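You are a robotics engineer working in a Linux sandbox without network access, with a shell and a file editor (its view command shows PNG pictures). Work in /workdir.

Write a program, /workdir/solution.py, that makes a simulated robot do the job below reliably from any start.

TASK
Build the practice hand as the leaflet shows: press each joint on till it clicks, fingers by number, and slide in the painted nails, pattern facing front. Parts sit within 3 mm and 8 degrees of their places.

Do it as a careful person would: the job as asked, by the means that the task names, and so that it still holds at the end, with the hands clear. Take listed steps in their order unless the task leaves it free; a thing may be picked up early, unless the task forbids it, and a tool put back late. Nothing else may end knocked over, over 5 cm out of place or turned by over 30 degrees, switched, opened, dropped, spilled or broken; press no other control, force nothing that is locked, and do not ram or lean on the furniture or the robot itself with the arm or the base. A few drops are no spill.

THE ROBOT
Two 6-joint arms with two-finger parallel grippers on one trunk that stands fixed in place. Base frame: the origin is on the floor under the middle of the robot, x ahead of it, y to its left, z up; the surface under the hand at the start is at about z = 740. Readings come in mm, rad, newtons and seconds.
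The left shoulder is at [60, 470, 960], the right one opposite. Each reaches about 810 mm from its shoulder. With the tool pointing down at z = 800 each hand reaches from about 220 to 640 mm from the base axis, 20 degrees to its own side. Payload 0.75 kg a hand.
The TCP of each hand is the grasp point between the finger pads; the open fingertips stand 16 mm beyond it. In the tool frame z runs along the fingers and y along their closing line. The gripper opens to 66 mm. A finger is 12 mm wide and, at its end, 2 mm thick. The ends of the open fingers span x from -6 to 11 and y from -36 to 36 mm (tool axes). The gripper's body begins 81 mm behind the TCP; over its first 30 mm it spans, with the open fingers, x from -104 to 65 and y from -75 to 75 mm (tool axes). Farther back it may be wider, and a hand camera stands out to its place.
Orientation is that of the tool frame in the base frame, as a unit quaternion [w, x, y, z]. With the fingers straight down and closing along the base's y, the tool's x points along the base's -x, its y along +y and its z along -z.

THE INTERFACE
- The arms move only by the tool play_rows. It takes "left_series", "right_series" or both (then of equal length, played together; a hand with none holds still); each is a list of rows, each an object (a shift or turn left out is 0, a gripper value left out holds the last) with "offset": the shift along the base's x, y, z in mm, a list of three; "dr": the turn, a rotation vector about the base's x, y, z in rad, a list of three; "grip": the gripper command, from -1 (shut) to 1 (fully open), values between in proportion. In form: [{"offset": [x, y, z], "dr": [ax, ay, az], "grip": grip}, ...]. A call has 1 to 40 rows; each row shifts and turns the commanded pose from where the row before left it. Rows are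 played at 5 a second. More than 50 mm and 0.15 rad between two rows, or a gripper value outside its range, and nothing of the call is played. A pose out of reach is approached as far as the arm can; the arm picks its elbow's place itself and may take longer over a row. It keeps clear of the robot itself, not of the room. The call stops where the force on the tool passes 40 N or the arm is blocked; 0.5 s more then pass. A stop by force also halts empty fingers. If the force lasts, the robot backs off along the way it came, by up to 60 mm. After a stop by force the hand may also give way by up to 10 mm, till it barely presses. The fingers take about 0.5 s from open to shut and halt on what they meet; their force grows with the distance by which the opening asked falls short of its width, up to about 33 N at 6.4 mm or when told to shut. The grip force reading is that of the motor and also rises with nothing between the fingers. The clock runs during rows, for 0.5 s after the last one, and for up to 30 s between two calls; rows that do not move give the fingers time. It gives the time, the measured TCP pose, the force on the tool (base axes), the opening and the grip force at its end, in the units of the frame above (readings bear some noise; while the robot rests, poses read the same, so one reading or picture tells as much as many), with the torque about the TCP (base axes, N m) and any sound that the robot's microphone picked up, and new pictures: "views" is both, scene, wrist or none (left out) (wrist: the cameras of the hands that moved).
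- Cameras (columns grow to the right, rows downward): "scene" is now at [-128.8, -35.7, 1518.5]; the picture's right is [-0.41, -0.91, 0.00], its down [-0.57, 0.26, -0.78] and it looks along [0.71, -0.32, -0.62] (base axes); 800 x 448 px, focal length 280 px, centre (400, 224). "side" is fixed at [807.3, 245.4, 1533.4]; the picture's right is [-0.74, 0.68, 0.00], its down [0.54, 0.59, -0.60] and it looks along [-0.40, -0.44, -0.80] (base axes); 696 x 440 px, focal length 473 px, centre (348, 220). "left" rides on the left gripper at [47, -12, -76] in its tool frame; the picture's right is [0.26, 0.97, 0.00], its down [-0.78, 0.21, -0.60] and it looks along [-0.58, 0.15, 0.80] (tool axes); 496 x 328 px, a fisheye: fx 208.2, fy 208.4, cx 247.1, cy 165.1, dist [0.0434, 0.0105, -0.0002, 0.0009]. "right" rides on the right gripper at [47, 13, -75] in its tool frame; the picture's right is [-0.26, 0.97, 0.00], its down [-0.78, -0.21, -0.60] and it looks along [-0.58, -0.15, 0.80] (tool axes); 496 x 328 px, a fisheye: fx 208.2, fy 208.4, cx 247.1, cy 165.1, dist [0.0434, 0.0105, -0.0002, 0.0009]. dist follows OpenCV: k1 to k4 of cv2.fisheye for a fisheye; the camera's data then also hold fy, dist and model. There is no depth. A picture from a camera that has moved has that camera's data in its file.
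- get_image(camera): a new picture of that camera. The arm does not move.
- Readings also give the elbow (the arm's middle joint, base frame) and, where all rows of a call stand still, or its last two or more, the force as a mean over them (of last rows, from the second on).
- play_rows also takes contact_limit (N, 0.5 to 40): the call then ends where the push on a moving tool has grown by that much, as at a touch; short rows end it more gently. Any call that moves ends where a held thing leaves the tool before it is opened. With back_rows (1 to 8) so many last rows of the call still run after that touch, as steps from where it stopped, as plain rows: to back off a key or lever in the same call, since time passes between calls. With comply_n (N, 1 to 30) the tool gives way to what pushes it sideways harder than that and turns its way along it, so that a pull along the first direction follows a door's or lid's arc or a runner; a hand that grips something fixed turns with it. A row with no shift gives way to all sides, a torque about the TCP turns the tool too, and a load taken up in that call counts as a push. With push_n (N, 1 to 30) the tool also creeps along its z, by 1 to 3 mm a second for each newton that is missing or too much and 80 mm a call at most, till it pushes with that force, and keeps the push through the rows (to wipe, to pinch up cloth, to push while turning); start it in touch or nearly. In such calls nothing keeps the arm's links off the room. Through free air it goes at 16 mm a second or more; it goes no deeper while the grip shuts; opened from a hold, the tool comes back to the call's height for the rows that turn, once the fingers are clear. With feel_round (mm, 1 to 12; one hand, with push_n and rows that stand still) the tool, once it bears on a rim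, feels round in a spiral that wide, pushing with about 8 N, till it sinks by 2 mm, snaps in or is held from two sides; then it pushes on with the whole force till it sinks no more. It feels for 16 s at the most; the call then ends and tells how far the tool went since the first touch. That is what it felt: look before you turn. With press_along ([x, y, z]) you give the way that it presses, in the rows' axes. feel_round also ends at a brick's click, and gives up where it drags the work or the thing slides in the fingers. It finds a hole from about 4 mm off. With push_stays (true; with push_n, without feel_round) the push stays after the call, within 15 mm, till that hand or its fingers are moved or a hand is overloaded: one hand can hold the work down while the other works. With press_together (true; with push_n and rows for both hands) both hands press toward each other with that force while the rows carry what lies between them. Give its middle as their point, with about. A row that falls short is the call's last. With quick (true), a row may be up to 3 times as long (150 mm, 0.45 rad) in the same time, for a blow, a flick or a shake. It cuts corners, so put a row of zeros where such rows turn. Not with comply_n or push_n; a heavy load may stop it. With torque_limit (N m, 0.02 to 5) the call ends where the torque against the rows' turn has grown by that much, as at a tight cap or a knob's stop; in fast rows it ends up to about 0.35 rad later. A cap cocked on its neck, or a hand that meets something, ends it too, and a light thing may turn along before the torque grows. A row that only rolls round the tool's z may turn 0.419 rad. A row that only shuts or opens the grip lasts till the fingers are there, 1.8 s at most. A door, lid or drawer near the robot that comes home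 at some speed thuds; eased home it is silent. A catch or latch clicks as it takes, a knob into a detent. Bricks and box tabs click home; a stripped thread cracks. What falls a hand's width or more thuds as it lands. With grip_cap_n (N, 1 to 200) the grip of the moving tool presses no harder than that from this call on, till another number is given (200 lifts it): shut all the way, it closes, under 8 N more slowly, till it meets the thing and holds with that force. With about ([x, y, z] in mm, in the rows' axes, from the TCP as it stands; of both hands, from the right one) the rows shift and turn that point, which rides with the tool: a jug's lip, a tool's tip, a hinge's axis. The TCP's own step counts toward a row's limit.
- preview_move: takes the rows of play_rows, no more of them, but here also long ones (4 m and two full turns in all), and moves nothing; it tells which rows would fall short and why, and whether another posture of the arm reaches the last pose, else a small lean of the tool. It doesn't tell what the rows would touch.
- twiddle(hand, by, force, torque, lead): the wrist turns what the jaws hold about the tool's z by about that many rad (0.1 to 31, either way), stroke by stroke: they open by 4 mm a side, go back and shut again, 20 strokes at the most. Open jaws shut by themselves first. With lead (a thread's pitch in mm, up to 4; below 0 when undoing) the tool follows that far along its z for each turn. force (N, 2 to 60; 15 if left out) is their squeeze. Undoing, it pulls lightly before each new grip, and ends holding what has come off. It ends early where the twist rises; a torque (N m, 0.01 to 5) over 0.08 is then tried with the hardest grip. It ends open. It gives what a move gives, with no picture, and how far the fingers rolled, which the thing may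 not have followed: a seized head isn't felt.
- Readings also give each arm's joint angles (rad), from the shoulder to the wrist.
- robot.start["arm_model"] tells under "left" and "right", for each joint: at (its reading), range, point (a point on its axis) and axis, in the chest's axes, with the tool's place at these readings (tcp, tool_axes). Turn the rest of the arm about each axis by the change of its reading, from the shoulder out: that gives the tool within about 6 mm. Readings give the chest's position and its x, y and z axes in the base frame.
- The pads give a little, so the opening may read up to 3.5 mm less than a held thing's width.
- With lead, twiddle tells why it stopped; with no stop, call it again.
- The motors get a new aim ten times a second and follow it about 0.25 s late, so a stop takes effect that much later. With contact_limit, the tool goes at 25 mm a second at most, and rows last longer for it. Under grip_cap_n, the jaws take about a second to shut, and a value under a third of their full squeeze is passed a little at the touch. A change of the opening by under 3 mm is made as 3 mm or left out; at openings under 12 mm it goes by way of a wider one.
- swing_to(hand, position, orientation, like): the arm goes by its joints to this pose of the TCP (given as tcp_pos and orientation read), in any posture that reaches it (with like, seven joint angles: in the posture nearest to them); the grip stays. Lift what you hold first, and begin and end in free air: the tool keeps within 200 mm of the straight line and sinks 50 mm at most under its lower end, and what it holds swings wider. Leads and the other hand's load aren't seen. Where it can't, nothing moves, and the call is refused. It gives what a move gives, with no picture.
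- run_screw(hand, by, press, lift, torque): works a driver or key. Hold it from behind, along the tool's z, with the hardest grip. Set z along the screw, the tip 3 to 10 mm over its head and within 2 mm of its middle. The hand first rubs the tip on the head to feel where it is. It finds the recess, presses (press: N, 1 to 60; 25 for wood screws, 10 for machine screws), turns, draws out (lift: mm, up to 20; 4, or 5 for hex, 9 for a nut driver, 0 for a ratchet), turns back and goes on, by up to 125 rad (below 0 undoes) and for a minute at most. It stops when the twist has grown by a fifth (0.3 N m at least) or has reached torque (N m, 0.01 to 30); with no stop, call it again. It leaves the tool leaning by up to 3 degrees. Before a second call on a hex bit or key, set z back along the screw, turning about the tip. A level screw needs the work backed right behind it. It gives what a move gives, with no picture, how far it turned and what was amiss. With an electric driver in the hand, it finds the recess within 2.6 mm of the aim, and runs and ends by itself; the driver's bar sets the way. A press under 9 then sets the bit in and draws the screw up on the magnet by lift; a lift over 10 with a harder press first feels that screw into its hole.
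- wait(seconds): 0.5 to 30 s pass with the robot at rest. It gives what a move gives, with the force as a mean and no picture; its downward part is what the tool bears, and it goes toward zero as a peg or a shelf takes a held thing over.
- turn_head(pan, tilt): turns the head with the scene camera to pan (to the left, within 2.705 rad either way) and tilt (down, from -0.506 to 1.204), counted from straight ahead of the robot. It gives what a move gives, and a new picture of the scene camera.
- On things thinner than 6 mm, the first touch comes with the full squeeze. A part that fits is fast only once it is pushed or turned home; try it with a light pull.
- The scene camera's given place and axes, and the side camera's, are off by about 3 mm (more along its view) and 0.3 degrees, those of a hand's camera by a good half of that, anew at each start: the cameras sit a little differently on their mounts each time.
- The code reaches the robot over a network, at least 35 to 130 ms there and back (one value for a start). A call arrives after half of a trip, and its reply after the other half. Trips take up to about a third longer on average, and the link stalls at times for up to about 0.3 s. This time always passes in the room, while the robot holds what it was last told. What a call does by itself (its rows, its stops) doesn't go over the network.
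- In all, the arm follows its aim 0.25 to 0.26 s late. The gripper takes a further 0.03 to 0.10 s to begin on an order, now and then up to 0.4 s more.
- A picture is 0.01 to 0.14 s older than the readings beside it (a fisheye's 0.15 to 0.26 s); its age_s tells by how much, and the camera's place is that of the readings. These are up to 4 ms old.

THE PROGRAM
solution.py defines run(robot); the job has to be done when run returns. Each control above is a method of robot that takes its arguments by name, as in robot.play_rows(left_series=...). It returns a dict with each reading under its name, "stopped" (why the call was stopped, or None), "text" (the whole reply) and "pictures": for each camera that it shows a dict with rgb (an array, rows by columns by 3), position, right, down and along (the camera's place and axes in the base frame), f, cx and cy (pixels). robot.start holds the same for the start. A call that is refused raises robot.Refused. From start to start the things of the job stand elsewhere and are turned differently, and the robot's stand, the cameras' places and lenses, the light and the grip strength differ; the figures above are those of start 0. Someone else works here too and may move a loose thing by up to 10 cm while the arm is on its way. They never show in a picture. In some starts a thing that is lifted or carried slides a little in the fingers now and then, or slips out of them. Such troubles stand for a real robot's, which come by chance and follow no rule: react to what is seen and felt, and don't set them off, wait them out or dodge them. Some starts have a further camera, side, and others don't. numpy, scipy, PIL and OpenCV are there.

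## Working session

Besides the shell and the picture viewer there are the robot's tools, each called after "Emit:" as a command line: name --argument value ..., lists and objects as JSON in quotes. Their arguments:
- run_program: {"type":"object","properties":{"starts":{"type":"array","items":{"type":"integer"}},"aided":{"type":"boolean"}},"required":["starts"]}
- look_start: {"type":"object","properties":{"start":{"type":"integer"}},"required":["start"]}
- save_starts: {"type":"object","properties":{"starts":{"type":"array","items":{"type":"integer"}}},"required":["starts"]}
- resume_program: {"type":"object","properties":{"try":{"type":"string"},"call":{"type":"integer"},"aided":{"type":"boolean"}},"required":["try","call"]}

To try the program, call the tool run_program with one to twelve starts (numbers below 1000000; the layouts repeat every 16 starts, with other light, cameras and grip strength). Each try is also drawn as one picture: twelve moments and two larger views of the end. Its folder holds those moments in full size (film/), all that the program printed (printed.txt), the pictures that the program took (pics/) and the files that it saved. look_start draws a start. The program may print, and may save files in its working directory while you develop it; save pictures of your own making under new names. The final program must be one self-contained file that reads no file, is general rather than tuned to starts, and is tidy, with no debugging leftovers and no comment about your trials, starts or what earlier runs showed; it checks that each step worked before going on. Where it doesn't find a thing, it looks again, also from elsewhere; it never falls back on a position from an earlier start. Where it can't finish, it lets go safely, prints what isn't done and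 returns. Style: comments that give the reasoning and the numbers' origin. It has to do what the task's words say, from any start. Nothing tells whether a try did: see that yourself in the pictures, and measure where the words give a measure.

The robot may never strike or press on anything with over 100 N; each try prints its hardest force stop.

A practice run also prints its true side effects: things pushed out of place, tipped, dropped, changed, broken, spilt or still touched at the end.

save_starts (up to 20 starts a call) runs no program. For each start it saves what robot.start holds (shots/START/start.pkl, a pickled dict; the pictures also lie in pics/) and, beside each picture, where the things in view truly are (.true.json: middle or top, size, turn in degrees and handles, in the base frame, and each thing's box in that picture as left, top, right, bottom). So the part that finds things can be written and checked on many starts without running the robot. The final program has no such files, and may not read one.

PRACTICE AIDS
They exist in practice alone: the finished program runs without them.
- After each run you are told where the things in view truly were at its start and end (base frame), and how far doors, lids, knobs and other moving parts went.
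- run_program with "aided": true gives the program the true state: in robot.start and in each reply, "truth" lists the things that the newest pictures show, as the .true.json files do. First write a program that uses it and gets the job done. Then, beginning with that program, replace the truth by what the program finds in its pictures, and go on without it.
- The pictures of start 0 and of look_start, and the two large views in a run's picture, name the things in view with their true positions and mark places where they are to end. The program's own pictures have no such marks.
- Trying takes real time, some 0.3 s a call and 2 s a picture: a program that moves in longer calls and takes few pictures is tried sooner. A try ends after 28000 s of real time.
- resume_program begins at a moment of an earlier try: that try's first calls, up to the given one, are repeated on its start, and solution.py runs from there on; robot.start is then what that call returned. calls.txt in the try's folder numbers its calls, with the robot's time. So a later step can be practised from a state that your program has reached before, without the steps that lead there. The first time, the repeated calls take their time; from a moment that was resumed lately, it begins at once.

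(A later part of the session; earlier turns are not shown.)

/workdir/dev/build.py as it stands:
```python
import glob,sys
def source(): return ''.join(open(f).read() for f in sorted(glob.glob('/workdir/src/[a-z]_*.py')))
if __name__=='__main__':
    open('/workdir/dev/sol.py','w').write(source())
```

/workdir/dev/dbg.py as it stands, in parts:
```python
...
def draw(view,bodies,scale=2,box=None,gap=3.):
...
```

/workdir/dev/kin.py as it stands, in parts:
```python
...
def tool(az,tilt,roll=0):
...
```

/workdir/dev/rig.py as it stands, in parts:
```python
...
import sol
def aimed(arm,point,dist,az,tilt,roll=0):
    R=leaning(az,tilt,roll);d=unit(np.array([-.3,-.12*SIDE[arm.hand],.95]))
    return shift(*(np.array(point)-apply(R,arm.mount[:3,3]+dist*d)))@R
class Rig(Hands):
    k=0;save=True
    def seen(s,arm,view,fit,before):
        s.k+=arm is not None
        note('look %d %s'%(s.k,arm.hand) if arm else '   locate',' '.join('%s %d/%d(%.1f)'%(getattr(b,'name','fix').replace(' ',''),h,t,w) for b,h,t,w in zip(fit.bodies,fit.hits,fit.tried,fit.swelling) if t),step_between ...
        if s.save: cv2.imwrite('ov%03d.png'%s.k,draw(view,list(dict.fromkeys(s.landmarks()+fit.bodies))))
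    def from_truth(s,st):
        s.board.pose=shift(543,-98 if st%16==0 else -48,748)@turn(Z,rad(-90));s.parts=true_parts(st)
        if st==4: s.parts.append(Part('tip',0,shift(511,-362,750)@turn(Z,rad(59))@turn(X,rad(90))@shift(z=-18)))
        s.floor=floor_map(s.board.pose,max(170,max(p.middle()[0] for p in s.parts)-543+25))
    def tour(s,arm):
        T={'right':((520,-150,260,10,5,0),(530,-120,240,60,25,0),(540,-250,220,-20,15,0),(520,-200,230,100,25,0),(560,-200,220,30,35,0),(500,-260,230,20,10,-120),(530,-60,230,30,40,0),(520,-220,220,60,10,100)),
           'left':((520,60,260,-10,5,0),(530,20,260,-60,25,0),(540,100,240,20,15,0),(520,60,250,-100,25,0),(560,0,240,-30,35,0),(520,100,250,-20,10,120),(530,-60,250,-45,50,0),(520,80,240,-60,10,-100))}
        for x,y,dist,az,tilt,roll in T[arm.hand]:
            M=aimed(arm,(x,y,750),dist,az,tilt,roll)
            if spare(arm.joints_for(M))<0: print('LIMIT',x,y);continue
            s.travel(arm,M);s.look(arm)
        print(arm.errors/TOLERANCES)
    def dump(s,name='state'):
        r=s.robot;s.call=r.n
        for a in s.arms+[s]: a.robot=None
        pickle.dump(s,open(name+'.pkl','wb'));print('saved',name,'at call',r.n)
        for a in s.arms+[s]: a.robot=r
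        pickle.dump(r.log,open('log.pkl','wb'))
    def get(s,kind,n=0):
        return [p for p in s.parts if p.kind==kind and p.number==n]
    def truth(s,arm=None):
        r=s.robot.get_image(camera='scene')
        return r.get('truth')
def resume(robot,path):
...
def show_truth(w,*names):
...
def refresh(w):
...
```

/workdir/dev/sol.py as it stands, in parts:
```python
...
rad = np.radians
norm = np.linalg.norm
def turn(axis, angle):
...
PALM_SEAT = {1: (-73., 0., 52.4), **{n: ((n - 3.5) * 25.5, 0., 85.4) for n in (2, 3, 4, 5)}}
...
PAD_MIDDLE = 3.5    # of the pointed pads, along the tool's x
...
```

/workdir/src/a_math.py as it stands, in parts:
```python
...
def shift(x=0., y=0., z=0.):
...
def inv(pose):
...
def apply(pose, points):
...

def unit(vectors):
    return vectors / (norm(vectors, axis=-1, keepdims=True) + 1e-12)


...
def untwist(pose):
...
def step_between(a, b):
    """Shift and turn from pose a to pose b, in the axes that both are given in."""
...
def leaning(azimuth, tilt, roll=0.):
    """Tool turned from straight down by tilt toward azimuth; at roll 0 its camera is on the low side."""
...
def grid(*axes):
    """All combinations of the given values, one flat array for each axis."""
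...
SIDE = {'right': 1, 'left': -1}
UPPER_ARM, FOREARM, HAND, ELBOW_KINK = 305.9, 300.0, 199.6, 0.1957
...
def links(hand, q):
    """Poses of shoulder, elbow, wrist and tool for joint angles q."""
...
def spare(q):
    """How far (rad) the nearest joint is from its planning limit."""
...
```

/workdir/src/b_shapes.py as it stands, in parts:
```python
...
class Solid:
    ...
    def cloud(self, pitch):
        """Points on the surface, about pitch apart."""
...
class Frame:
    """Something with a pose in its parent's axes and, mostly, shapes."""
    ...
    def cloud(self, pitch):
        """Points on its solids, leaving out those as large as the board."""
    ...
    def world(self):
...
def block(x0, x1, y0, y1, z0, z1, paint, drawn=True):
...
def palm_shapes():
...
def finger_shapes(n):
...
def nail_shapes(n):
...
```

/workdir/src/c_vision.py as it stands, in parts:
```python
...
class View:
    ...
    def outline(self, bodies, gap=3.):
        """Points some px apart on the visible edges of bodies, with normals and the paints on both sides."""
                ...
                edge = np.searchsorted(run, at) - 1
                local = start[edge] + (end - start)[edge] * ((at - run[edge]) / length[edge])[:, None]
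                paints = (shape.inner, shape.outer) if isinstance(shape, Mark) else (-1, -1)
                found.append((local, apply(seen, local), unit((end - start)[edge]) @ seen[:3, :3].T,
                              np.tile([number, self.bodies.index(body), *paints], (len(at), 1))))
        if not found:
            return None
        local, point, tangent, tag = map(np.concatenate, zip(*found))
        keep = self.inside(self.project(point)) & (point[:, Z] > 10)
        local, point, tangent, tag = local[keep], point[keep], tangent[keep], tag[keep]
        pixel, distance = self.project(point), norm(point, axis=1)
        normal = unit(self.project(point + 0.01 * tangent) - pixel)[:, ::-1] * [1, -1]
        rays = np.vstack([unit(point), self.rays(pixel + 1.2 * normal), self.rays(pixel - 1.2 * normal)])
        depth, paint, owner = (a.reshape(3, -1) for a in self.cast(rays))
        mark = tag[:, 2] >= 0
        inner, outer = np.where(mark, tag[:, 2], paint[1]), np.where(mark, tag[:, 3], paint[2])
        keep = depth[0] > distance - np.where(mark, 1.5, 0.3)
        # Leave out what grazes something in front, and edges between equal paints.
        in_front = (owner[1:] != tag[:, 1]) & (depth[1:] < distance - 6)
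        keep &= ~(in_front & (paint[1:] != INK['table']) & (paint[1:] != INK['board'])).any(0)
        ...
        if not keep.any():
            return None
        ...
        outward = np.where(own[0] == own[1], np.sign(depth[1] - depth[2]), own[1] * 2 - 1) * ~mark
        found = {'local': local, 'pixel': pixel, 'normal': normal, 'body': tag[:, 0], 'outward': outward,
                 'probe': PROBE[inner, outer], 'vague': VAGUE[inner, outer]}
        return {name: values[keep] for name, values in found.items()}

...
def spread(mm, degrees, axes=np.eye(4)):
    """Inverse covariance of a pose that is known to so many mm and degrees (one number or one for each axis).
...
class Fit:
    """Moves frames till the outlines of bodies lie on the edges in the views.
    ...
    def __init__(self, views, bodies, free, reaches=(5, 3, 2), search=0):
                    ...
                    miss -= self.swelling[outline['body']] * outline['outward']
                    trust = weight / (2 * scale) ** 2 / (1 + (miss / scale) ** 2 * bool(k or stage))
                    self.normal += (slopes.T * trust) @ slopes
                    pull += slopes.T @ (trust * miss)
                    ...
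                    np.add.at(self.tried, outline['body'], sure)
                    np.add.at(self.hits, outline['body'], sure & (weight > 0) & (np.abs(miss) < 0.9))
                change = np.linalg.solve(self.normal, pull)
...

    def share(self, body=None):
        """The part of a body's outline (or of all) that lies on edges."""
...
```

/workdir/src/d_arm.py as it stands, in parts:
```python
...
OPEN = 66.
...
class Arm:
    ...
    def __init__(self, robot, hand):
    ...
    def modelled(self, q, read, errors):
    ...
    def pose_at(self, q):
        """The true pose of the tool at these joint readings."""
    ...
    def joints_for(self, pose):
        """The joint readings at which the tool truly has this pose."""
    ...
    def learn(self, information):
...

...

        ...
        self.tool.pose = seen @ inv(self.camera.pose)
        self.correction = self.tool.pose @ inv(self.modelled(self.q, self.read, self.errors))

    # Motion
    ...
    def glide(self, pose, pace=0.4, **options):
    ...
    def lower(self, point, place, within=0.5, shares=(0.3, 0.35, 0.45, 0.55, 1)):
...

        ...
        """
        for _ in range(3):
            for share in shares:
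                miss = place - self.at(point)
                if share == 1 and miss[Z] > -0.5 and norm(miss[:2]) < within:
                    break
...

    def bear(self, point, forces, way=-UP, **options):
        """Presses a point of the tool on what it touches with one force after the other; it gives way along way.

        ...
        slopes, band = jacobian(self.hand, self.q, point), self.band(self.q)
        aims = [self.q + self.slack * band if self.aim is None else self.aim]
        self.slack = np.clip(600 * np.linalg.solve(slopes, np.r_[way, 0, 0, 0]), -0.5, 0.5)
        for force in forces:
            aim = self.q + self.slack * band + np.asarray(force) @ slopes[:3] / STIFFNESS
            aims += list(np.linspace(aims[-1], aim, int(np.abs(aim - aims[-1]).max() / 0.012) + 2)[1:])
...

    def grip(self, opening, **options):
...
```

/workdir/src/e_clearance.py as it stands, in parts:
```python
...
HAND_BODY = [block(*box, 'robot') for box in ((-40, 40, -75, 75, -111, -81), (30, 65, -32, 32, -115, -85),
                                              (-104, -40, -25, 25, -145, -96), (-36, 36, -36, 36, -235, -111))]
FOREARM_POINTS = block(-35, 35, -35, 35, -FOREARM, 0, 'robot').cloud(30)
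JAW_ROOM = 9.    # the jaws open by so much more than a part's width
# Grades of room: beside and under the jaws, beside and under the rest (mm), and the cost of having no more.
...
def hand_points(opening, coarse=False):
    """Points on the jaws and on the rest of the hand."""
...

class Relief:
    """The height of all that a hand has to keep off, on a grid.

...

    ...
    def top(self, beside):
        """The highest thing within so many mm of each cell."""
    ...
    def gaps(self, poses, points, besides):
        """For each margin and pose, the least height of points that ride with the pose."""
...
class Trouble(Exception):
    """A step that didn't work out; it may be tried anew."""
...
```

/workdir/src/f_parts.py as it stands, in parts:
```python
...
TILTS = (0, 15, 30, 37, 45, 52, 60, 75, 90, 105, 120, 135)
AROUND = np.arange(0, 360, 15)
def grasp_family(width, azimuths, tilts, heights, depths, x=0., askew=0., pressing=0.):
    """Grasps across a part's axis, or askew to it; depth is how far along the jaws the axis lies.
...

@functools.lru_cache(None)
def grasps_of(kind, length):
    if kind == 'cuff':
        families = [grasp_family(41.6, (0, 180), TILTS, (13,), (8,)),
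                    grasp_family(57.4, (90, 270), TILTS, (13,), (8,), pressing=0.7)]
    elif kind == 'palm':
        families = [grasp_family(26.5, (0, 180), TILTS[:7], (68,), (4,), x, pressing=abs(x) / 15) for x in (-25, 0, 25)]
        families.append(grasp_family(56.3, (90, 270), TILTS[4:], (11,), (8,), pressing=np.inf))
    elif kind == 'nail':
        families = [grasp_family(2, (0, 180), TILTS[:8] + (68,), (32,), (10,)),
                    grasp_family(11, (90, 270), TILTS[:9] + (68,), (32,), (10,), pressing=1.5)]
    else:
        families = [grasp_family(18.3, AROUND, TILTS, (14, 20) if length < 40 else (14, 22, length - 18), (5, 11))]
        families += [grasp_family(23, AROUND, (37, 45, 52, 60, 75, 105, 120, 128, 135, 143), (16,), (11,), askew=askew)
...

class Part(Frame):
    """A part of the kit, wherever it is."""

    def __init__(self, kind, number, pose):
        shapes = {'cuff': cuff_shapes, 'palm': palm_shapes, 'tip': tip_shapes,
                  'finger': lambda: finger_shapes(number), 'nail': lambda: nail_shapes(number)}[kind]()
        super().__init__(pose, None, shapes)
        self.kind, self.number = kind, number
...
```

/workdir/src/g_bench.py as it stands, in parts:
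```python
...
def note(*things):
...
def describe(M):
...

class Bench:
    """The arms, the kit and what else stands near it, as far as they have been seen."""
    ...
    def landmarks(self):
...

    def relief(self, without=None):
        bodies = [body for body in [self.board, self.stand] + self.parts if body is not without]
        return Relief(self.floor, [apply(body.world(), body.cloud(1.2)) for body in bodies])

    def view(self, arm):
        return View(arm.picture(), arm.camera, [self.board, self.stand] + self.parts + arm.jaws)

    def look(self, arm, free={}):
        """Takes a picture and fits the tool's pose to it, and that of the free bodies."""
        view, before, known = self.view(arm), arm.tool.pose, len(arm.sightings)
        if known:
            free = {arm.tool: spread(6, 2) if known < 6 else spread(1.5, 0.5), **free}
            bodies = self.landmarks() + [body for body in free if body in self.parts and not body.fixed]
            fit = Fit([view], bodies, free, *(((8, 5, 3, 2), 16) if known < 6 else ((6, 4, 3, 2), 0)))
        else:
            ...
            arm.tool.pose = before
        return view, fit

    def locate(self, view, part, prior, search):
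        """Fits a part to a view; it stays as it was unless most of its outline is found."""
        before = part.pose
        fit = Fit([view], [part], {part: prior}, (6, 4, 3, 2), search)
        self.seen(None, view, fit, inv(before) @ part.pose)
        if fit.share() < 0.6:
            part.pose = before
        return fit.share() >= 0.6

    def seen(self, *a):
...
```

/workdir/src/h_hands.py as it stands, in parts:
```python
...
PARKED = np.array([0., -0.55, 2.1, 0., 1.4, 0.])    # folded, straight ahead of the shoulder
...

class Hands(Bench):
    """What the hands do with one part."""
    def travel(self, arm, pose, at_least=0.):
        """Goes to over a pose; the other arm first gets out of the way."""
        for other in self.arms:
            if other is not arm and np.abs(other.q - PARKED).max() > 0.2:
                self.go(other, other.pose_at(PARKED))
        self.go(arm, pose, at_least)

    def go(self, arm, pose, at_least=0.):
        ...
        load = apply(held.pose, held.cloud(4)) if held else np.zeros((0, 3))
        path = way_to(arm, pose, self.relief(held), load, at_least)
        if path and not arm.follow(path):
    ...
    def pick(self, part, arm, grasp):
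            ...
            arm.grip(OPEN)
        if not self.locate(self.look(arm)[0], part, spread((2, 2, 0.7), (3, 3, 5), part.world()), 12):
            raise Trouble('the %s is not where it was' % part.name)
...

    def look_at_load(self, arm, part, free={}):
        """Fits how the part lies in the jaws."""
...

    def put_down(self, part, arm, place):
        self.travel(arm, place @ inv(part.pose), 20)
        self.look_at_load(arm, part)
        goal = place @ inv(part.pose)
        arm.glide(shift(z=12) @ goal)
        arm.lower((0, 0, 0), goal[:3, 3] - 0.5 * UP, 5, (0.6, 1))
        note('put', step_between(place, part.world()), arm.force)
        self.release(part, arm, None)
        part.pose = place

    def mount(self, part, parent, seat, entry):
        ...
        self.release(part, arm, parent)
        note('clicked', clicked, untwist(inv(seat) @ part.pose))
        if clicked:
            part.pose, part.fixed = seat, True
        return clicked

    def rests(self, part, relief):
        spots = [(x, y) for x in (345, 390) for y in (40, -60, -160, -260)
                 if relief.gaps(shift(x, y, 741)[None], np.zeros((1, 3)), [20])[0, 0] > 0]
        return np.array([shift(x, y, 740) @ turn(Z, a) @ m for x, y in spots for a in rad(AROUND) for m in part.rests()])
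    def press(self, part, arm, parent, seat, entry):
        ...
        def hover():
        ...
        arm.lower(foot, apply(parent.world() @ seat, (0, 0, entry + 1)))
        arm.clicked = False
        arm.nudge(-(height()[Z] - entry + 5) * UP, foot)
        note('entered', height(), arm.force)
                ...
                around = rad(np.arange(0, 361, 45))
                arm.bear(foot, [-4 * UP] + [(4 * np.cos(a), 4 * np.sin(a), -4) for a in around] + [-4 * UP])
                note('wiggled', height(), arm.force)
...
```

Emit:
resume_program --try "021_start4" --call 90 --aided true

```text
start 4: the program crashed; ended at 208 s after 15 calls; force stops 0; side effects: ph palm is still touched; picture: runs/024_start4/film.png
truly, at the start (base frame, mm): wrist cuff middle [499.0, 63.0, 759.0], turned 16.0 degrees; painted nail middle [605.0, -238.0, 769.0], turned -90.0 degrees; painted nail middle [605.0, -318.0, 769.0], turned -90.0 degrees; painted nail middle [605.0, -198.0, 769.0], turned -90.0 degrees; painted nail middle [605.0, -158.0, 769.0], turned -90.0 degrees; painted nail middle [605.0, -278.0, 769.0], turned -90.0 degrees; practice palm middle [588.0, 138.0, 795.0], turned -90.0 degrees; practice thumb middle [377.0, -273.0, 748.0], turned -173.0 degrees; practice fingertip middle [538.0, -158.0, 766.0], turned -90.0 degrees; practice finger middle [475.0, -158.0, 774.0], turned -90.0 degrees; practice fingertip middle [573.0, -209.0, 757.0], turned -146.0 degrees; practice finger middle [457.0, -321.0, 756.0], turned -19.0 degrees; practice fingertip middle [538.0, -238.0, 766.0], turned -90.0 degrees; practice finger middle [475.0, -198.0, 776.0], turned -90.0 degrees; practice fingertip middle [678.0, -248.0, 749.0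], turned 14.0 degrees; practice finger middle [475.0, -238.0, 770.0], turned -90.0 degrees
truly, at the end (base frame, mm): wrist cuff middle [536.0, -56.0, 777.0], turned -96.0 degrees; practice palm middle [535.0, -41.0, 869.0], turned -92.0 degrees; practice thumb middle [377.0, -273.0, 748.0], turned -173.0 degrees; practice fingertip middle [538.0, -158.0, 766.0], turned -90.0 degrees; practice finger middle [475.0, -158.0, 774.0], turned -90.0 degrees; practice fingertip middle [572.0, -209.0, 757.0], turned -146.0 degrees; practice finger middle [457.0, -321.0, 756.0], turned -19.0 degrees; practice fingertip middle [538.0, -238.0, 766.0], turned -90.0 degrees; practice finger middle [475.0, -198.0, 776.0], turned -90.0 degrees; practice fingertip middle [678.0, -248.0, 749.0], turned 14.0 degrees; practice finger middle [475.0, -238.0, 770.0], turned -90.0 degrees; practice fingertip middle [512.0, -362.0, 750.0], turned 61.0 degrees; practice stand middle [536.0, -56.0, 778.0], turned -93.0 degrees; practice work board middle [543.0, -48.0, 753.0], turned -90.0 degrees; practice leaflet middle [775.0, 13.0, 873.0], turned -89.0 degrees
  palm left 2.4 az-90 t60 [-1.7  0.  73. ]
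  look 20 left fix 36/40(-0.1) fix 35/49(-0.1) [-0.4  1.4  0.6 -0.1  0.2 -0.1]
     locate palm 79/100(0.2) [-1.   0.3 -0.1  0.2 -0.1 -0.3]
      lower [-1.2  0.6  6.3] [0. 0. 0.]
      lower [-0.3 -0.2  2.4] [-0.  0.  0.]
      lower [-0.1 -0.7  0.8] [ 1.4  0.  -0. ]
  at grasp [-0.1 -0.7  0.8  0.2  0.2 -0.3] [-6.9  2.1  2.5]
  gripped 27.6 [-0.  -1.2  1.4  0.   0.3 -0.7] [-8.5  2.7  3. ]
  look 21 left fix 19/24(0.0) [-0.1 -0.   0.2 -0.   0.1  0.1]
     locate palm 62/97(0.1) [-0.7 -0.   0.4  0.1 -0.4  0.4]
  in hand [ 0.  -0.  -0.8 -0.4 -0.4 -0.1]
  miss [-1.8 -4.7  1.3 -0.  -0.2 -0.7]
  look 22 left fix 24/26(0.0) [-0.1  0.   0.   0.1  0.1  0. ]
     locate palm 50/95(0.1) [-0.1 -0.   0.  -0.  -0.1  0.2]
     locate palm 51/93(0.1) [ 0.  -0.1  0.1  0.  -0.2  0.1]
TROUBLE the palm is not in the jaws as it was
Traceback (most recent call last):
  File "solution.py", line 7, in run
    ok=mount(w,palm,w.stand,shift(z=40),20);show_truth(w,'cuff','stand','palm');w.dump('palm')
  File "/workdir/dev/rig.py", line 58, in mount
    try: return w.mount(part,*a)
                ~~~~~~~^^^^^^^^^
  File "/workdir/dev/sol.py", line 1241, in mount
    clicked = self.press(part, arm, parent, seat, entry)
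  File "/workdir/dev/sol.py", line 1264, in press
    self.look_at_load(arm, part, {self.stand: spread((3, 3, 0.1), (0.1, 0.1, 2))})
    ~~~~~~~~~~~~~~~~~^^^^^^^^^^^^^^^^^^^^^^^^^^^^^^^^^^^^^^^^^^^^^^^^^^^^^^^^^^^^^
  File "/workdir/dev/sol.py", line 1217, in look_at_load
    raise Trouble('the %s is not in the jaws as it was' % part.name)
sol.Trouble: the palm is not in the jaws as it was
```

```bash
cd /workdir; python tools/mont.py v/a.png runs/024_start4/ov020.png runs/024_start4/ov022.png -s .8
```

```text
(no output)
```

View /workdir/v/a.png

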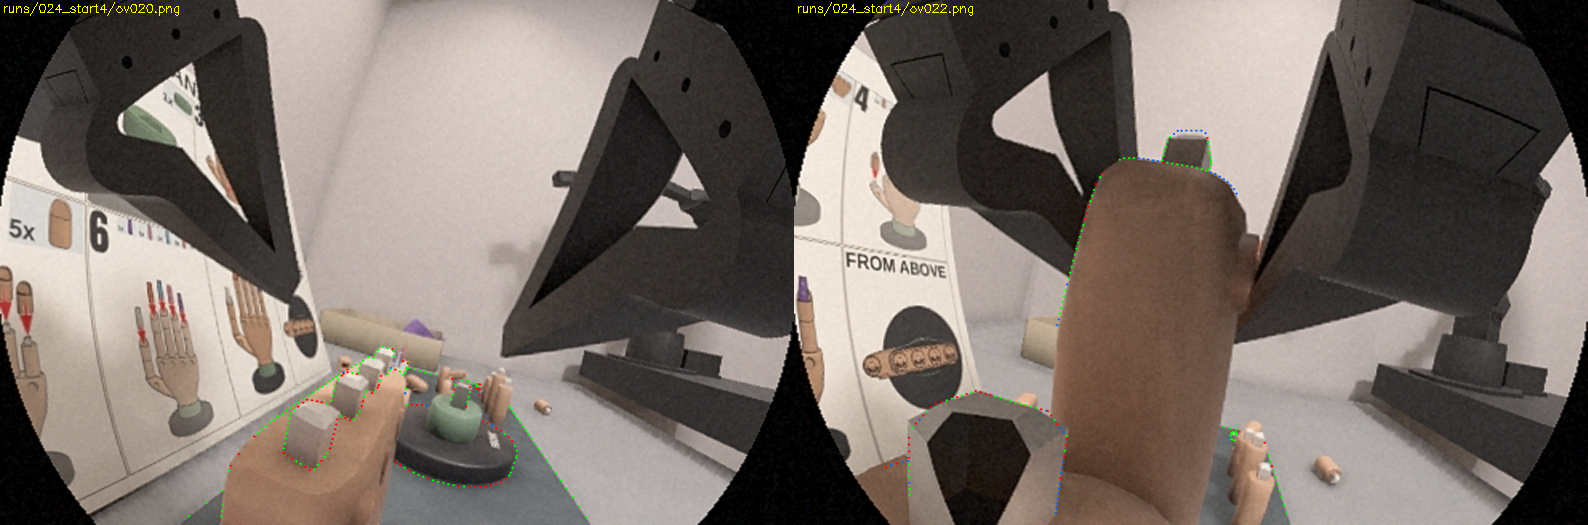

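```bash
cd /workdir; python - <<'E'
p='src/c_vision.py';s=open(p).read()
s=s.replace("""'outward': outward,
""","""'outward': outward,
                 'doubt': np.hypot(1, 0.4 * self.focal[0] / distance),    # the shapes are true to about 0.2 mm
""")
s=s.replace("""                    trust = weight / (2 * scale) ** 2 / (1 + (miss / scale) ** 2 * bool(k or stage))
""","""                    doubt = scale * outline['doubt']
                    trust = weight / (2 * doubt) ** 2 / (1 + (miss / doubt) ** 2 * bool(k or stage))
""").replace("(np.abs(miss) < 0.9))","(np.abs(miss) < 0.8 * outline['doubt']))")
open(p,'w').write(s)

p='src/f_parts.py';s=open(p).read()
a=s.index('@functools.lru_cache(None)\ndef grasps_of');b=s.index('class Part(')
s=s[:a]+'''def shapes_of(kind, number):
    if kind in ('finger', 'nail'):
        return {'finger': finger_shapes, 'nail': nail_shapes}[kind](number)
    return {'cuff': cuff_shapes, 'palm': palm_shapes, 'tip': tip_shapes}[kind]()


@functools.lru_cache(None)
def grasps_of(kind, length):
    if kind == 'cuff':
        families = [grasp_family(41.6, (0, 180), TILTS, (13,), (8,)),
                    grasp_family(57.4, (90, 270), TILTS, (13,), (8,), pressing=0.7)]
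    elif kind == 'palm':
        families = [grasp_family(27.5, (0, 180), TILTS[:7], (68,), (4,), x, pressing=abs(x) / 10) for x in (-25, 0, 25)]
        families.append(grasp_family(56.3, (90, 270), TILTS[4:], (11,), (8,), pressing=np.inf))
    elif kind == 'nail':
        families = [grasp_family(2, (0, 180), TILTS[:8] + (68,), (32,), (10,)),
                    grasp_family(11, (90, 270), TILTS[:9] + (68,), (32,), (10,), pressing=1.5)]
    else:
        families = [grasp_family(18.3, AROUND, TILTS, (14, 20) if length < 40 else (14, 22, length - 18), (5, 11))]
        families += [grasp_family(23, AROUND, (37, 45, 52, 60, 75, 105, 120, 128, 135, 143), (16,), (11,), askew=askew)
                     for askew in (-22, 22)]
        if kind == 'tip':
            families.append(grasp_family(length, AROUND, (90,), (length / 2,), (11,), askew=90))
    grasps = np.concatenate(families)
    if kind == 'palm':    # the only part that is large enough to reach the hand or its camera
        hand = np.vstack([hand_points(OPEN)[1], (47, 0, -70)])
        room = [min(solid.distance(apply(pose, hand)).min() for solid in Frame(pose, None, palm_shapes()).solids)
                for pose in grasps['pose']]
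        grasps = grasps[np.array(room) > 10]
    return grasps


'''+s[b:]
s=s.replace("""        shapes = {'cuff': cuff_shapes, 'palm': palm_shapes, 'tip': tip_shapes,
                  'finger': lambda: finger_shapes(number), 'nail': lambda: nail_shapes(number)}[kind]()
        super().__init__(pose, None, shapes)""","""        super().__init__(pose, None, shapes_of(kind, number))""")
s=s.replace("""        room = [min(solid.distance(apply(pose, hand)).min() for solid in Frame(pose, None, palm_shapes()).solids)
                for pose in grasps['pose']]
""","""        solids = Frame(None, None, palm_shapes()).solids
        room = [min(solid.distance(apply(pose, hand)).min() for solid in solids) for pose in grasps['pose']]
""")
open(p,'w').write(s)

p='src/e_clearance.py';s=open(p).read()
s=s.replace("""FOREARM_POINTS = block(-35, 35, -35, 35, -FOREARM, 0, 'robot').cloud(30)
""","""FOREARM_BODY = block(-35, 35, -35, 35, -FOREARM, 0, 'robot')
FOREARM_POINTS = FOREARM_BODY.cloud(30)
""")
s=s.replace("""class Relief:""","""@functools.lru_cache(None)
def arm_points():
    \"\"\"Points on hand and forearm, close enough together to leave no holes in a relief.\"\"\"
    return np.vstack([solid.cloud(5) for solid in HAND_BODY]), FOREARM_BODY.cloud(5)


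def arm_cloud(arm):
    hand, forearm = arm_points()
    return np.vstack([apply(arm.tool.pose, hand), apply(links(arm.hand, arm.q)[2], forearm)]
                     + [apply(jaw.world(), jaw.cloud(3)) for jaw in arm.jaws])


class Relief:""")
open(p,'w').write(s)

p='src/g_bench.py';s=open(p).read()
s=s.replace("""    def relief(self, without=None):
        bodies = [body for body in [self.board, self.stand] + self.parts if body is not without]
        return Relief(self.floor, [apply(body.world(), body.cloud(1.2)) for body in bodies])
""","""    def other(self, arm):
        return self.arms[arm is self.arms[0]]

    def relief(self, without=None, arm=None):
        \"\"\"All there is but for one part, and one of the arms if it is given.\"\"\"
        bodies = [body for body in [self.board, self.stand] + self.parts if body is not without]
        return Relief(self.floor, [apply(body.world(), body.cloud(1.2)) for body in bodies]
                      + ([arm_cloud(arm)] if arm else []))
""")
s=s.replace("self.parts + arm.jaws)","self.parts + arm.jaws + self.other(arm).jaws)")
s=s.replace("""    def look(self, arm, free={}):
        \"\"\"Takes a picture and fits the tool's pose to it, and that of the free bodies.\"\"\"""","""    def look(self, arm, stand_within=0.5):
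        \"\"\"Takes a picture and fits the tool's pose to it, and that of the stand, which may have slid.\"\"\"""")
s=s.replace("""            free = {arm.tool: spread(6, 2) if known < 6 else spread(1.5, 0.5), **free}
            bodies = self.landmarks() + [body for body in free if body in self.parts and not body.fixed]
            fit = Fit([view], bodies, free,""","""            free = {arm.tool: spread(6, 2) if known < 6 else spread(1.5, 0.5), self.stand: sliding(stand_within)}
            fit = Fit([view], self.landmarks(), free,""")
s=s.replace("""        return view, fit

    def locate(self, view, part, prior, search):""","""        return view

    def locate(self, views, part, prior, search):""").replace("fit = Fit([view], [part], {part: prior}, (6, 4, 3, 2), search)\n        self.seen(None, view,","fit = Fit(views, [part], {part: prior}, (6, 4, 3, 2), search)\n        self.seen(None, views[0],")
s=s.replace("""class Bench:""","""def sliding(mm):
    \"\"\"What is known of a thing that may have slid so far on a level top.\"\"\"
    return spread((mm, mm, 0.02), (0.02, 0.02, mm))


class Bench:""")
open(p,'w').write(s)

p='src/h_hands.py';s=open(p).read()
s=s.replace("""        for other in self.arms:
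            if other is not arm and np.abs(other.q - PARKED).max() > 0.2:
                self.go(other, other.pose_at(PARKED))
        self.go(arm, pose, at_least)
""","""        self.park(self.other(arm))
        self.go(arm, pose, at_least)

    def park(self, arm):
        if np.abs(arm.q - PARKED).max() > 0.2:
            self.go(arm, arm.pose_at(PARKED))
""").replace("self.relief(held), load","self.relief(held, self.other(arm)), load")
s=s.replace("self.locate(self.look(arm)[0], part","self.locate([self.look(arm)], part")
a=s.index('    def look_at_load(');b=s.index('    def put_down(')
s=s[:a]+'''    def look_at_load(self, arm, part):
        """Fits how the part lies in the jaws."""
        view = self.look(arm)
        if not (self.locate([view], part, spread((1, 0.4, 1), (4, 5, 4), part.pose), 0)
                or self.locate([view], part, spread((5, 0.4, 5), (4, 15, 4), part.pose), 24)):
            raise Trouble('the %s is not in the jaws as it was' % part.name)
        return view

    def watch(self, arm, point):
        """Brings the other hand's camera to where it sees a point at right angles to this one's."""
        watcher = self.other(arm)
        azimuth, tilt, distance = grid(np.arange(-90, 91, 15), (22, 35, 48, 60), (140, 160, 185, 220))
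        tools = aimed(watcher, point, distance, azimuth, tilt)
        sights = unit(point - apply_each(tools, watcher.mount[:3, 3]))
        left = spare(watcher.joints_for(tools))
        costs = (np.where(left > 0, distance / 60, np.inf) + 2 * np.abs(sights[:, Z])
                 + 4 * (sights @ unit(point - arm.camera.world()[:3, 3])) ** 2)
        relief = self.relief(None, arm)
        jaws, body = hand_points(OPEN)
        for k in np.argsort(costs)[:np.isfinite(costs).sum()]:
            if relief.gaps(tools[k:k + 1], np.vstack([jaws, body]), [22])[0, 0] > 14:
                note('watch', describe(tools[k]), distance[k])
                self.go(watcher, tools[k])
                if watcher.width < OPEN - 5:
                    watcher.grip(OPEN)
                return watcher
        raise Trouble('no place to watch from')

    def look_at_joint(self, arm, part, parent):
        """Fits the held part and what it goes onto to the pictures of both hands."""
        watcher = self.other(arm)
        views = [self.look(watcher, 2), self.view(arm)]
        before = part.world()
        free = {arm.tool: spread(1, 0.3), watcher.tool: spread(0.7, 0.25), self.stand: sliding(0.5),
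                part: spread((1.5, 0.5, 1.5), (4, 5, 4), part.pose)}
        if parent is not self.stand:
            free[parent] = spread(0.2, 0.4)
        fit = Fit(views, self.landmarks() + [part], free, (6, 4, 3, 2))
        arm.believe()
        self.seen(arm, views, fit, arm.tool.pose)
        note('  moved', step_between(before, part.world()))

'''+s[b:]
s=s.replace("""        for _ in range(3):
            arm.glide(hover() @ inv(part.pose))
            self.look_at_load(arm, part, {self.stand: spread((3, 3, 0.1), (0.1, 0.1, 2))})
""","""        self.look_at_load(arm, part)
        arm.glide(hover() @ inv(part.pose))
        self.watch(arm, apply(hover(), (0, 0, -6)))
        for k in range(3):
            if k:
                arm.glide(hover() @ inv(part.pose))
            self.look_at_joint(arm, part, parent)
""")
s=s.replace("""        arm.clicked = False
""","""        self.look_at_joint(arm, part, parent)
        foot = part.pose[:3, 3]
        note('check', step_between(parent.world() @ seat, part.world()))
        arm.clicked = False
""")
s=s.replace("""        note('clicked', clicked, untwist(inv(seat) @ part.pose))
        if clicked:
            part.pose, part.fixed = seat, True
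""","""        note('clicked', clicked, untwist(inv(seat) @ part.pose))
        part.pose = seat
        view = self.look(self.other(arm), 3)
        self.locate([view], part, spread(2, 3), 0)
        part.fixed = True
        if clicked:
            part.pose = seat
""")
s=s.replace('''class Hands(''','''def aimed(arm, point, distance, azimuth, tilt, roll=0):
    """Poses of the tool in which its camera has a point in the part of the picture that is free of the jaws."""
    sight = unit(np.array([-0.3, -0.12 * SIDE[arm.hand], 0.95]))
    return shift(*point) @ leaning(azimuth, tilt, roll) @ shift(*-(arm.mount[:3, 3] + np.multiply.outer(distance, sight)).T)


class Hands(''')
open(p,'w').write(s)
p='src/a_math.py';s=open(p).read()
s=s.replace("def unit(","def apply_each(poses, point):\n    return poses[:, :3, :3] @ point + poses[:, :3, 3]\n\n\ndef unit(");open(p,'w').write(s)
p='src/d_arm.py';s=open(p).read()
s=s.replace("""        self.correction = self.tool.pose @ inv(self.modelled(self.q, self.read, self.errors))
""","""        self.believe()

    def believe(self):
        \"\"\"Keeps the tool's pose as pictures have just shown it for the moves near here.\"\"\"
        self.correction = self.tool.pose @ inv(self.modelled(self.q, self.read, self.errors))
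""");open(p,'w').write(s)
p='dev/rig.py';s=open(p).read()
s=s.replace("if s.save: cv2.imwrite('ov%03d.png'%s.k,draw(view,list(dict.fromkeys(s.landmarks()+fit.bodies))))","if s.save: cv2.imwrite('ov%03d.png'%s.k,np.hstack([draw(v,list(dict.fromkeys(s.landmarks()+fit.bodies))) for v in (view if isinstance(view,list) else [view])]))")
a=s.index('def aimed');b=s.index('class Rig');s=s[:a]+s[b:]
open(p,'w').write(s)
E
sed -i "s/                note('    lower'.*/                pass/" src/d_arm.py; sed -i "/^                pass$/d" src/d_arm.py; python dev/build.py
```

```text
(no output)
```

Emit:
resume_program --try "021_start4" --call 90 --aided true

```text
start 4: the program crashed; ended at 204 s after 12 calls; force stops 0; side effects: ph palm is still touched; picture: runs/025_start4/film.png
truly, at the start (base frame, mm): wrist cuff middle [499.0, 63.0, 759.0], turned 16.0 degrees; painted nail middle [605.0, -238.0, 769.0], turned -90.0 degrees; painted nail middle [605.0, -318.0, 769.0], turned -90.0 degrees; painted nail middle [605.0, -198.0, 769.0], turned -90.0 degrees; painted nail middle [605.0, -158.0, 769.0], turned -90.0 degrees; painted nail middle [605.0, -278.0, 769.0], turned -90.0 degrees; practice palm middle [588.0, 138.0, 795.0], turned -90.0 degrees; practice thumb middle [377.0, -273.0, 748.0], turned -173.0 degrees; practice fingertip middle [538.0, -158.0, 766.0], turned -90.0 degrees; practice finger middle [475.0, -158.0, 774.0], turned -90.0 degrees; practice fingertip middle [573.0, -209.0, 757.0], turned -146.0 degrees; practice finger middle [457.0, -321.0, 756.0], turned -19.0 degrees; practice fingertip middle [538.0, -238.0, 766.0], turned -90.0 degrees; practice finger middle [475.0, -198.0, 776.0], turned -90.0 degrees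; practice fingertip middle [678.0, -248.0, 749.0], turned 14.0 degrees; practice finger middle [475.0, -238.0, 770.0], turned -90.0 degrees
truly, at the end (base frame, mm): wrist cuff middle [536.0, -56.0, 777.0], turned -96.0 degrees; practice palm middle [539.0, -43.0, 882.0], turned -93.0 degrees; practice thumb middle [377.0, -273.0, 748.0], turned -173.0 degrees; practice fingertip middle [538.0, -158.0, 766.0], turned -90.0 degrees; practice finger middle [475.0, -158.0, 774.0], turned -90.0 degrees; practice fingertip middle [572.0, -209.0, 757.0], turned -146.0 degrees; practice finger middle [457.0, -321.0, 756.0], turned -19.0 degrees; practice fingertip middle [538.0, -238.0, 766.0], turned -90.0 degrees; practice finger middle [475.0, -198.0, 776.0], turned -90.0 degrees; practice fingertip middle [678.0, -248.0, 749.0], turned 14.0 degrees; practice finger middle [475.0, -238.0, 770.0], turned -90.0 degrees; practice fingertip middle [512.0, -362.0, 750.0], turned 61.0 degrees; practice stand middle [536.0, -56.0, 778.0], turned -93.0 degrees; practice work board middle [543.0, -48.0, 753.0], turned -90.0 degrees; practice leaflet middle [775.0, 13.0, 873.0], turned -89.0 degrees
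  palm left 2.4 az-90 t60 [-1.7  0.  73. ]
  look 20 left fix 35/40(-0.1) fix 35/49(-0.2) [-0.4  1.4  0.5 -0.1  0.2 -0.1]
     locate palm 96/107(0.1) [-0.6  0.4 -0.1  0.2 -0.2 -0.3]
  at grasp [ 0.4 -0.1  0.3 -0.2 -0.1 -0.4] [ 1.9 -2.   1.9]
  gripped 28.4 [-1.1  1.3 -3.6 -0.1  0.1 -0.3] [-1.8  0.7  1. ]
  look 21 left fix 22/27(0.0) [-0.1  0.   0.2  0.   0.1  0.2]
     locate palm 73/135(-0.1) [ 0.2  0.3  0.5 -0.3 -0.4 -0.2]
     locate palm 79/141(-0.0) [ 1.5  0.3  2.4  0.2 -1.9 -0.6]
TROUBLE the palm is not in the jaws as it was
Traceback (most recent call last):
  File "solution.py", line 7, in run
    ok=mount(w,palm,w.stand,shift(z=40),20);show_truth(w,'cuff','stand','palm');w.dump('palm')
  File "/workdir/dev/rig.py", line 55, in mount
    try: return w.mount(part,*a)
                ~~~~~~~^^^^^^^^^
  File "/workdir/dev/sol.py", line 1322, in mount
    clicked = self.press(part, arm, parent, seat, entry)
  File "/workdir/dev/sol.py", line 1347, in press
    self.look_at_load(arm, part)
    ~~~~~~~~~~~~~~~~~^^^^^^^^^^^
  File "/workdir/dev/sol.py", line 1264, in look_at_load
    raise Trouble('the %s is not in the jaws as it was' % part.name)
sol.Trouble: the palm is not in the jaws as it was
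```

```bash
cd /workdir; python - <<'E'
p='src/h_hands.py';s=open(p).read()
a=s.index('    def look_at_load(');b=s.index('    def put_down(')
body=s[a:b]
body=body[body.index('    def watch('):]
s=s[:a]+'''    def locate_load(self, views, part):
        """Fits how the part lies in the jaws; it may have slid along them or swung between them."""
        return (self.locate(views, part, spread((1.5, 0.5, 1.5), (4, 5, 4), part.pose), 0)
                or self.locate(views, part, spread((5, 0.5, 5), (4, 15, 4), part.pose), 24))

'''+body+s[b:]
s=s.replace("""        self.look_at_load(arm, part)
        goal""","""        self.locate_load([self.look(arm)], part)
        goal""").replace("""        self.look_at_load(arm, part)
""","")
s=s.replace("""        before = part.world()
        free""","""        before = part.world()
        if not self.locate_load(views, part):
            raise Trouble('the %s is not in the jaws as it was' % part.name)
        free""")
open(p,'w').write(s)
p='src/c_vision.py';s=open(p).read()
s=s.replace("(point[:, Z] > 10)","(point[:, Z] > 10) & (norm(point, axis=1) > 30)");open(p,'w').write(s)
p='src/g_bench.py';s=open(p).read()
s=s.replace("fit.share() < 0.6","fit.share() < 0.55").replace("fit.share() >= 0.6","fit.share() >= 0.55").replace("self.seen(None, views[0],","self.seen(None, views,");open(p,'w').write(s)
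E
python dev/build.py
```

```text
(no output)
```

Emit:
resume_program --try "021_start4" --call 90 --aided true

```text
start 4: the program ran to its end; ended at 250 s after 41 calls; force stops 0; side effects: none; picture: runs/026_start4/film.png
truly, at the start (base frame, mm): wrist cuff middle [499.0, 63.0, 759.0], turned 16.0 degrees; painted nail middle [605.0, -238.0, 769.0], turned -90.0 degrees; painted nail middle [605.0, -318.0, 769.0], turned -90.0 degrees; painted nail middle [605.0, -198.0, 769.0], turned -90.0 degrees; painted nail middle [605.0, -158.0, 769.0], turned -90.0 degrees; painted nail middle [605.0, -278.0, 769.0], turned -90.0 degrees; practice palm middle [588.0, 138.0, 795.0], turned -90.0 degrees; practice thumb middle [377.0, -273.0, 748.0], turned -173.0 degrees; practice fingertip middle [538.0, -158.0, 766.0], turned -90.0 degrees; practice finger middle [475.0, -158.0, 774.0], turned -90.0 degrees; practice fingertip middle [573.0, -209.0, 757.0], turned -146.0 degrees; practice finger middle [457.0, -321.0, 756.0], turned -19.0 degrees; practice fingertip middle [538.0, -238.0, 766.0], turned -90.0 degrees; practice finger middle [475.0, -198.0, 776.0], turned -90.0 degrees; practice fingertip middle [678.0, -248.0, 749.0], turned 14.0 degrees; practice finger middle [475.0, -238.0, 770.0], turned -90.0 degrees
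truly, at the end (base frame, mm): wrist cuff middle [536.0, -56.0, 777.0], turned -95.0 degrees; painted nail middle [605.0, -238.0, 769.0], turned -90.0 degrees; painted nail middle [605.0, -318.0, 769.0], turned -90.0 degrees; painted nail middle [605.0, -198.0, 769.0], turned -90.0 degrees; painted nail middle [605.0, -158.0, 769.0], turned -90.0 degrees; painted nail middle [605.0, -278.0, 769.0], turned -90.0 degrees; practice palm middle [536.0, -40.0, 836.0], turned -90.0 degrees; practice thumb middle [377.0, -273.0, 748.0], turned -173.0 degrees; practice fingertip middle [538.0, -158.0, 766.0], turned -90.0 degrees; practice finger middle [475.0, -158.0, 774.0], turned -90.0 degrees; practice fingertip middle [572.0, -209.0, 757.0], turned -146.0 degrees; practice finger middle [457.0, -321.0, 756.0], turned -19.0 degrees; practice fingertip middle [538.0, -238.0, 766.0], turned -90.0 degrees; practice finger middle [475.0, -198.0, 776.0], turned -90.0 degrees; practice fingertip middle [678.0, -248.0, 749.0], turned 14.0 degrees; practice finger middle [475.0, -238.0, 770.0], turned -90.0 degrees
  palm left 2.4 az-90 t60 [-1.7  0.  73. ]
  look 20 left fix 35/40(-0.1) fix 35/49(-0.1) [-0.4  1.4  0.5 -0.1  0.1 -0.1]
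     locate palm 93/105(0.1) [-0.5  0.5 -0.1  0.3 -0.2 -0.3]
  at grasp [-0.2 -0.8  0.6  0.2  0.4 -0.5] [-8.1  2.2  2.4]
  gripped 27.6 [ 1.5 -1.8  2.2 -0.4 -0.2 -0.4] [ 2.5 -0.5  1. ]
  watch az15 t60 160
  look 21 right fix 42/56(0.1) fix 29/57(-0.2) [-0.2  0.6  1.1 -0.1 -0.1  0.1]
     locate palm 145/203(0.2) [ 1.9 -0.6  0.9 -0.3 -1.7  0.2]
  look 22 left fix 61/82(0.1) fix 28/56(-0.2) palm 155/188(0.1) [0. 0. 0. 0. 0. 0.]
    moved [-1.6 -1.5  0.7 -1.5  0.5  0.5]
  miss [-2.  -2.2 -0.8  1.5 -0.7 -0.9]
  look 23 right fix 39/57(0.2) fix 35/56(-0.4) [-0.4  0.4  0.5 -0.1  0.1 -0.1]
     locate palm 145/192(0.1) [ 0.5 -0.1  0.6 -0.3 -1.   0.9]
  look 24 left fix 59/83(0.2) fix 33/56(-0.4) palm 154/195(0.1) [0. 0. 0. 0. 0. 0.]
    moved [-0.2  0.3  0.8 -0.4  0.2  0.9]
  check [-0.3 -0.4 22.6 -2.1  0.7  2.3]
  entered [ 0.1 -0.3 15. ] [ 3.8 -2.7 -1. ]
  slid [ 0.8 -0.3  5.9] [-3.3  0.6  0.6]
  slid [ 1.3 -0.3  4.8] [-11.8   8.9   3.7]
  bear 3 [ 2.8 -0.2  1.6] [ 5.  -3.3  5.1] [-3.4 -0.4  2.7]
  bear 6 [ 3.6 -0.3  1.2] [-6.8  5.2  7.3] [-4.  -0.3  2.8]
  bear 9 [ 4.3 -0.1  1.1] [ 3.   0.  10.1] [-4.6 -0.3  3. ]
  bear 12 [5.3 0.  0.7] [-0.3  1.8 13.3] [-5.3 -0.2  3.1]
  bear 15 [ 6.1 -0.   0.5] [ 5.1 -1.4 15.4] [-6.  -0.2  3.3]
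  bear 18 [6.9 0.4 0.5] [ 4.1 -1.3 17.6] [-6.6 -0.2  3.5]
  bear 21 [8.  0.4 0.4] [ 5.4 -3.1 21.1] [-7.7 -0.1  3.8]
  bear 24 [9.  0.5 0.3] [ 7.5 -4.5 23.3] [-8.9 -0.1  4.2]
  bear 27 [10.4  0.1  0.1] [ 6.8 -5.6 25.2] [-10.2   0.1   5.2]
  bear 30 [11.6 -0.2 -0.4] [ 7.5 -4.9 26.2] [-11.5   0.5   5.9]
  eased [12.2 -0.7  0.2] [1.1 1.4 0.1]
  clicked 0 [ 12.2  -0.7   0.2   0.1 -11.8   6.1]
  look 25 right fix 39/52(0.1) fix 34/49(-0.3) [-0.2  0.7 -0.1  0.1 -0.  -0.1]
     locate palm 145/171(0.0) [-0.  -1.1  1.9  0.4  0.   2.1]
   [130] TEXT ['taken']
   [131] TEXT ['taken']
  T wrist cuff [536.0, -56.0, 777.0] -95.0 0 [766.0, 788.0]
  T practice palm [536.0, -40.0, 836.0] -90.0 0 [789.0, 883.0]
saved palm at call 131
```

```bash
cd /workdir; python tools/mont.py v/a.png runs/026_start4/ov024.png runs/026_start4/ov025.png -s .8 -c 1
python - <<'E'
p='src/d_arm.py';s=open(p).read()
s=s.replace("""        aims = [self.q + self.slack * band if self.aim is None else self.aim]
""","""        if self.aim is None:
            self.aim, self.anchor = self.q + self.slack * band, self.read
        # The tool stays where the work has pushed it, but not turned: a part is a hinge between the pads.
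        rest = self.q + np.linalg.solve(slopes, np.r_[0, 0, 0, step_between(self.read, self.anchor)[3:]])
        aims = [self.aim]
""").replace("aim = self.q + self.slack * band + np.asarray","aim = rest + self.slack * band + np.asarray")
open(p,'w').write(s)
p='src/h_hands.py';s=open(p).read()
s=s.replace("arm.bear(foot,","arm.bear(pads,").replace("""        arm.clicked = False
""","""        arm.clicked = False
        pads = apply(part.pose, (0, 0, apply(inv(part.pose), (PAD_MIDDLE, 0, 8))[Z]))
""")
open(p,'w').write(s)
E
cat > solution.py <<'E'
import sys; sys.path.insert(0,'/workdir/dev')
from rig import *
def run(robot):
    w=resume(robot,'026_start4/palm.pkl');R,L=w.arms;refresh(w)
    palm=w.get('palm')[0];palm.pose=shift(z=41)@turn(Z,rad(2))
    p=w.get('finger',4)[0]
    ok=mount(w,p,palm,shift(*PALM_SEAT[4]),9.5);show_truth(w,'cuff','stand','palm','finger');w.dump('f4')
E
python dev/build.py
```

```text
(no output)
```

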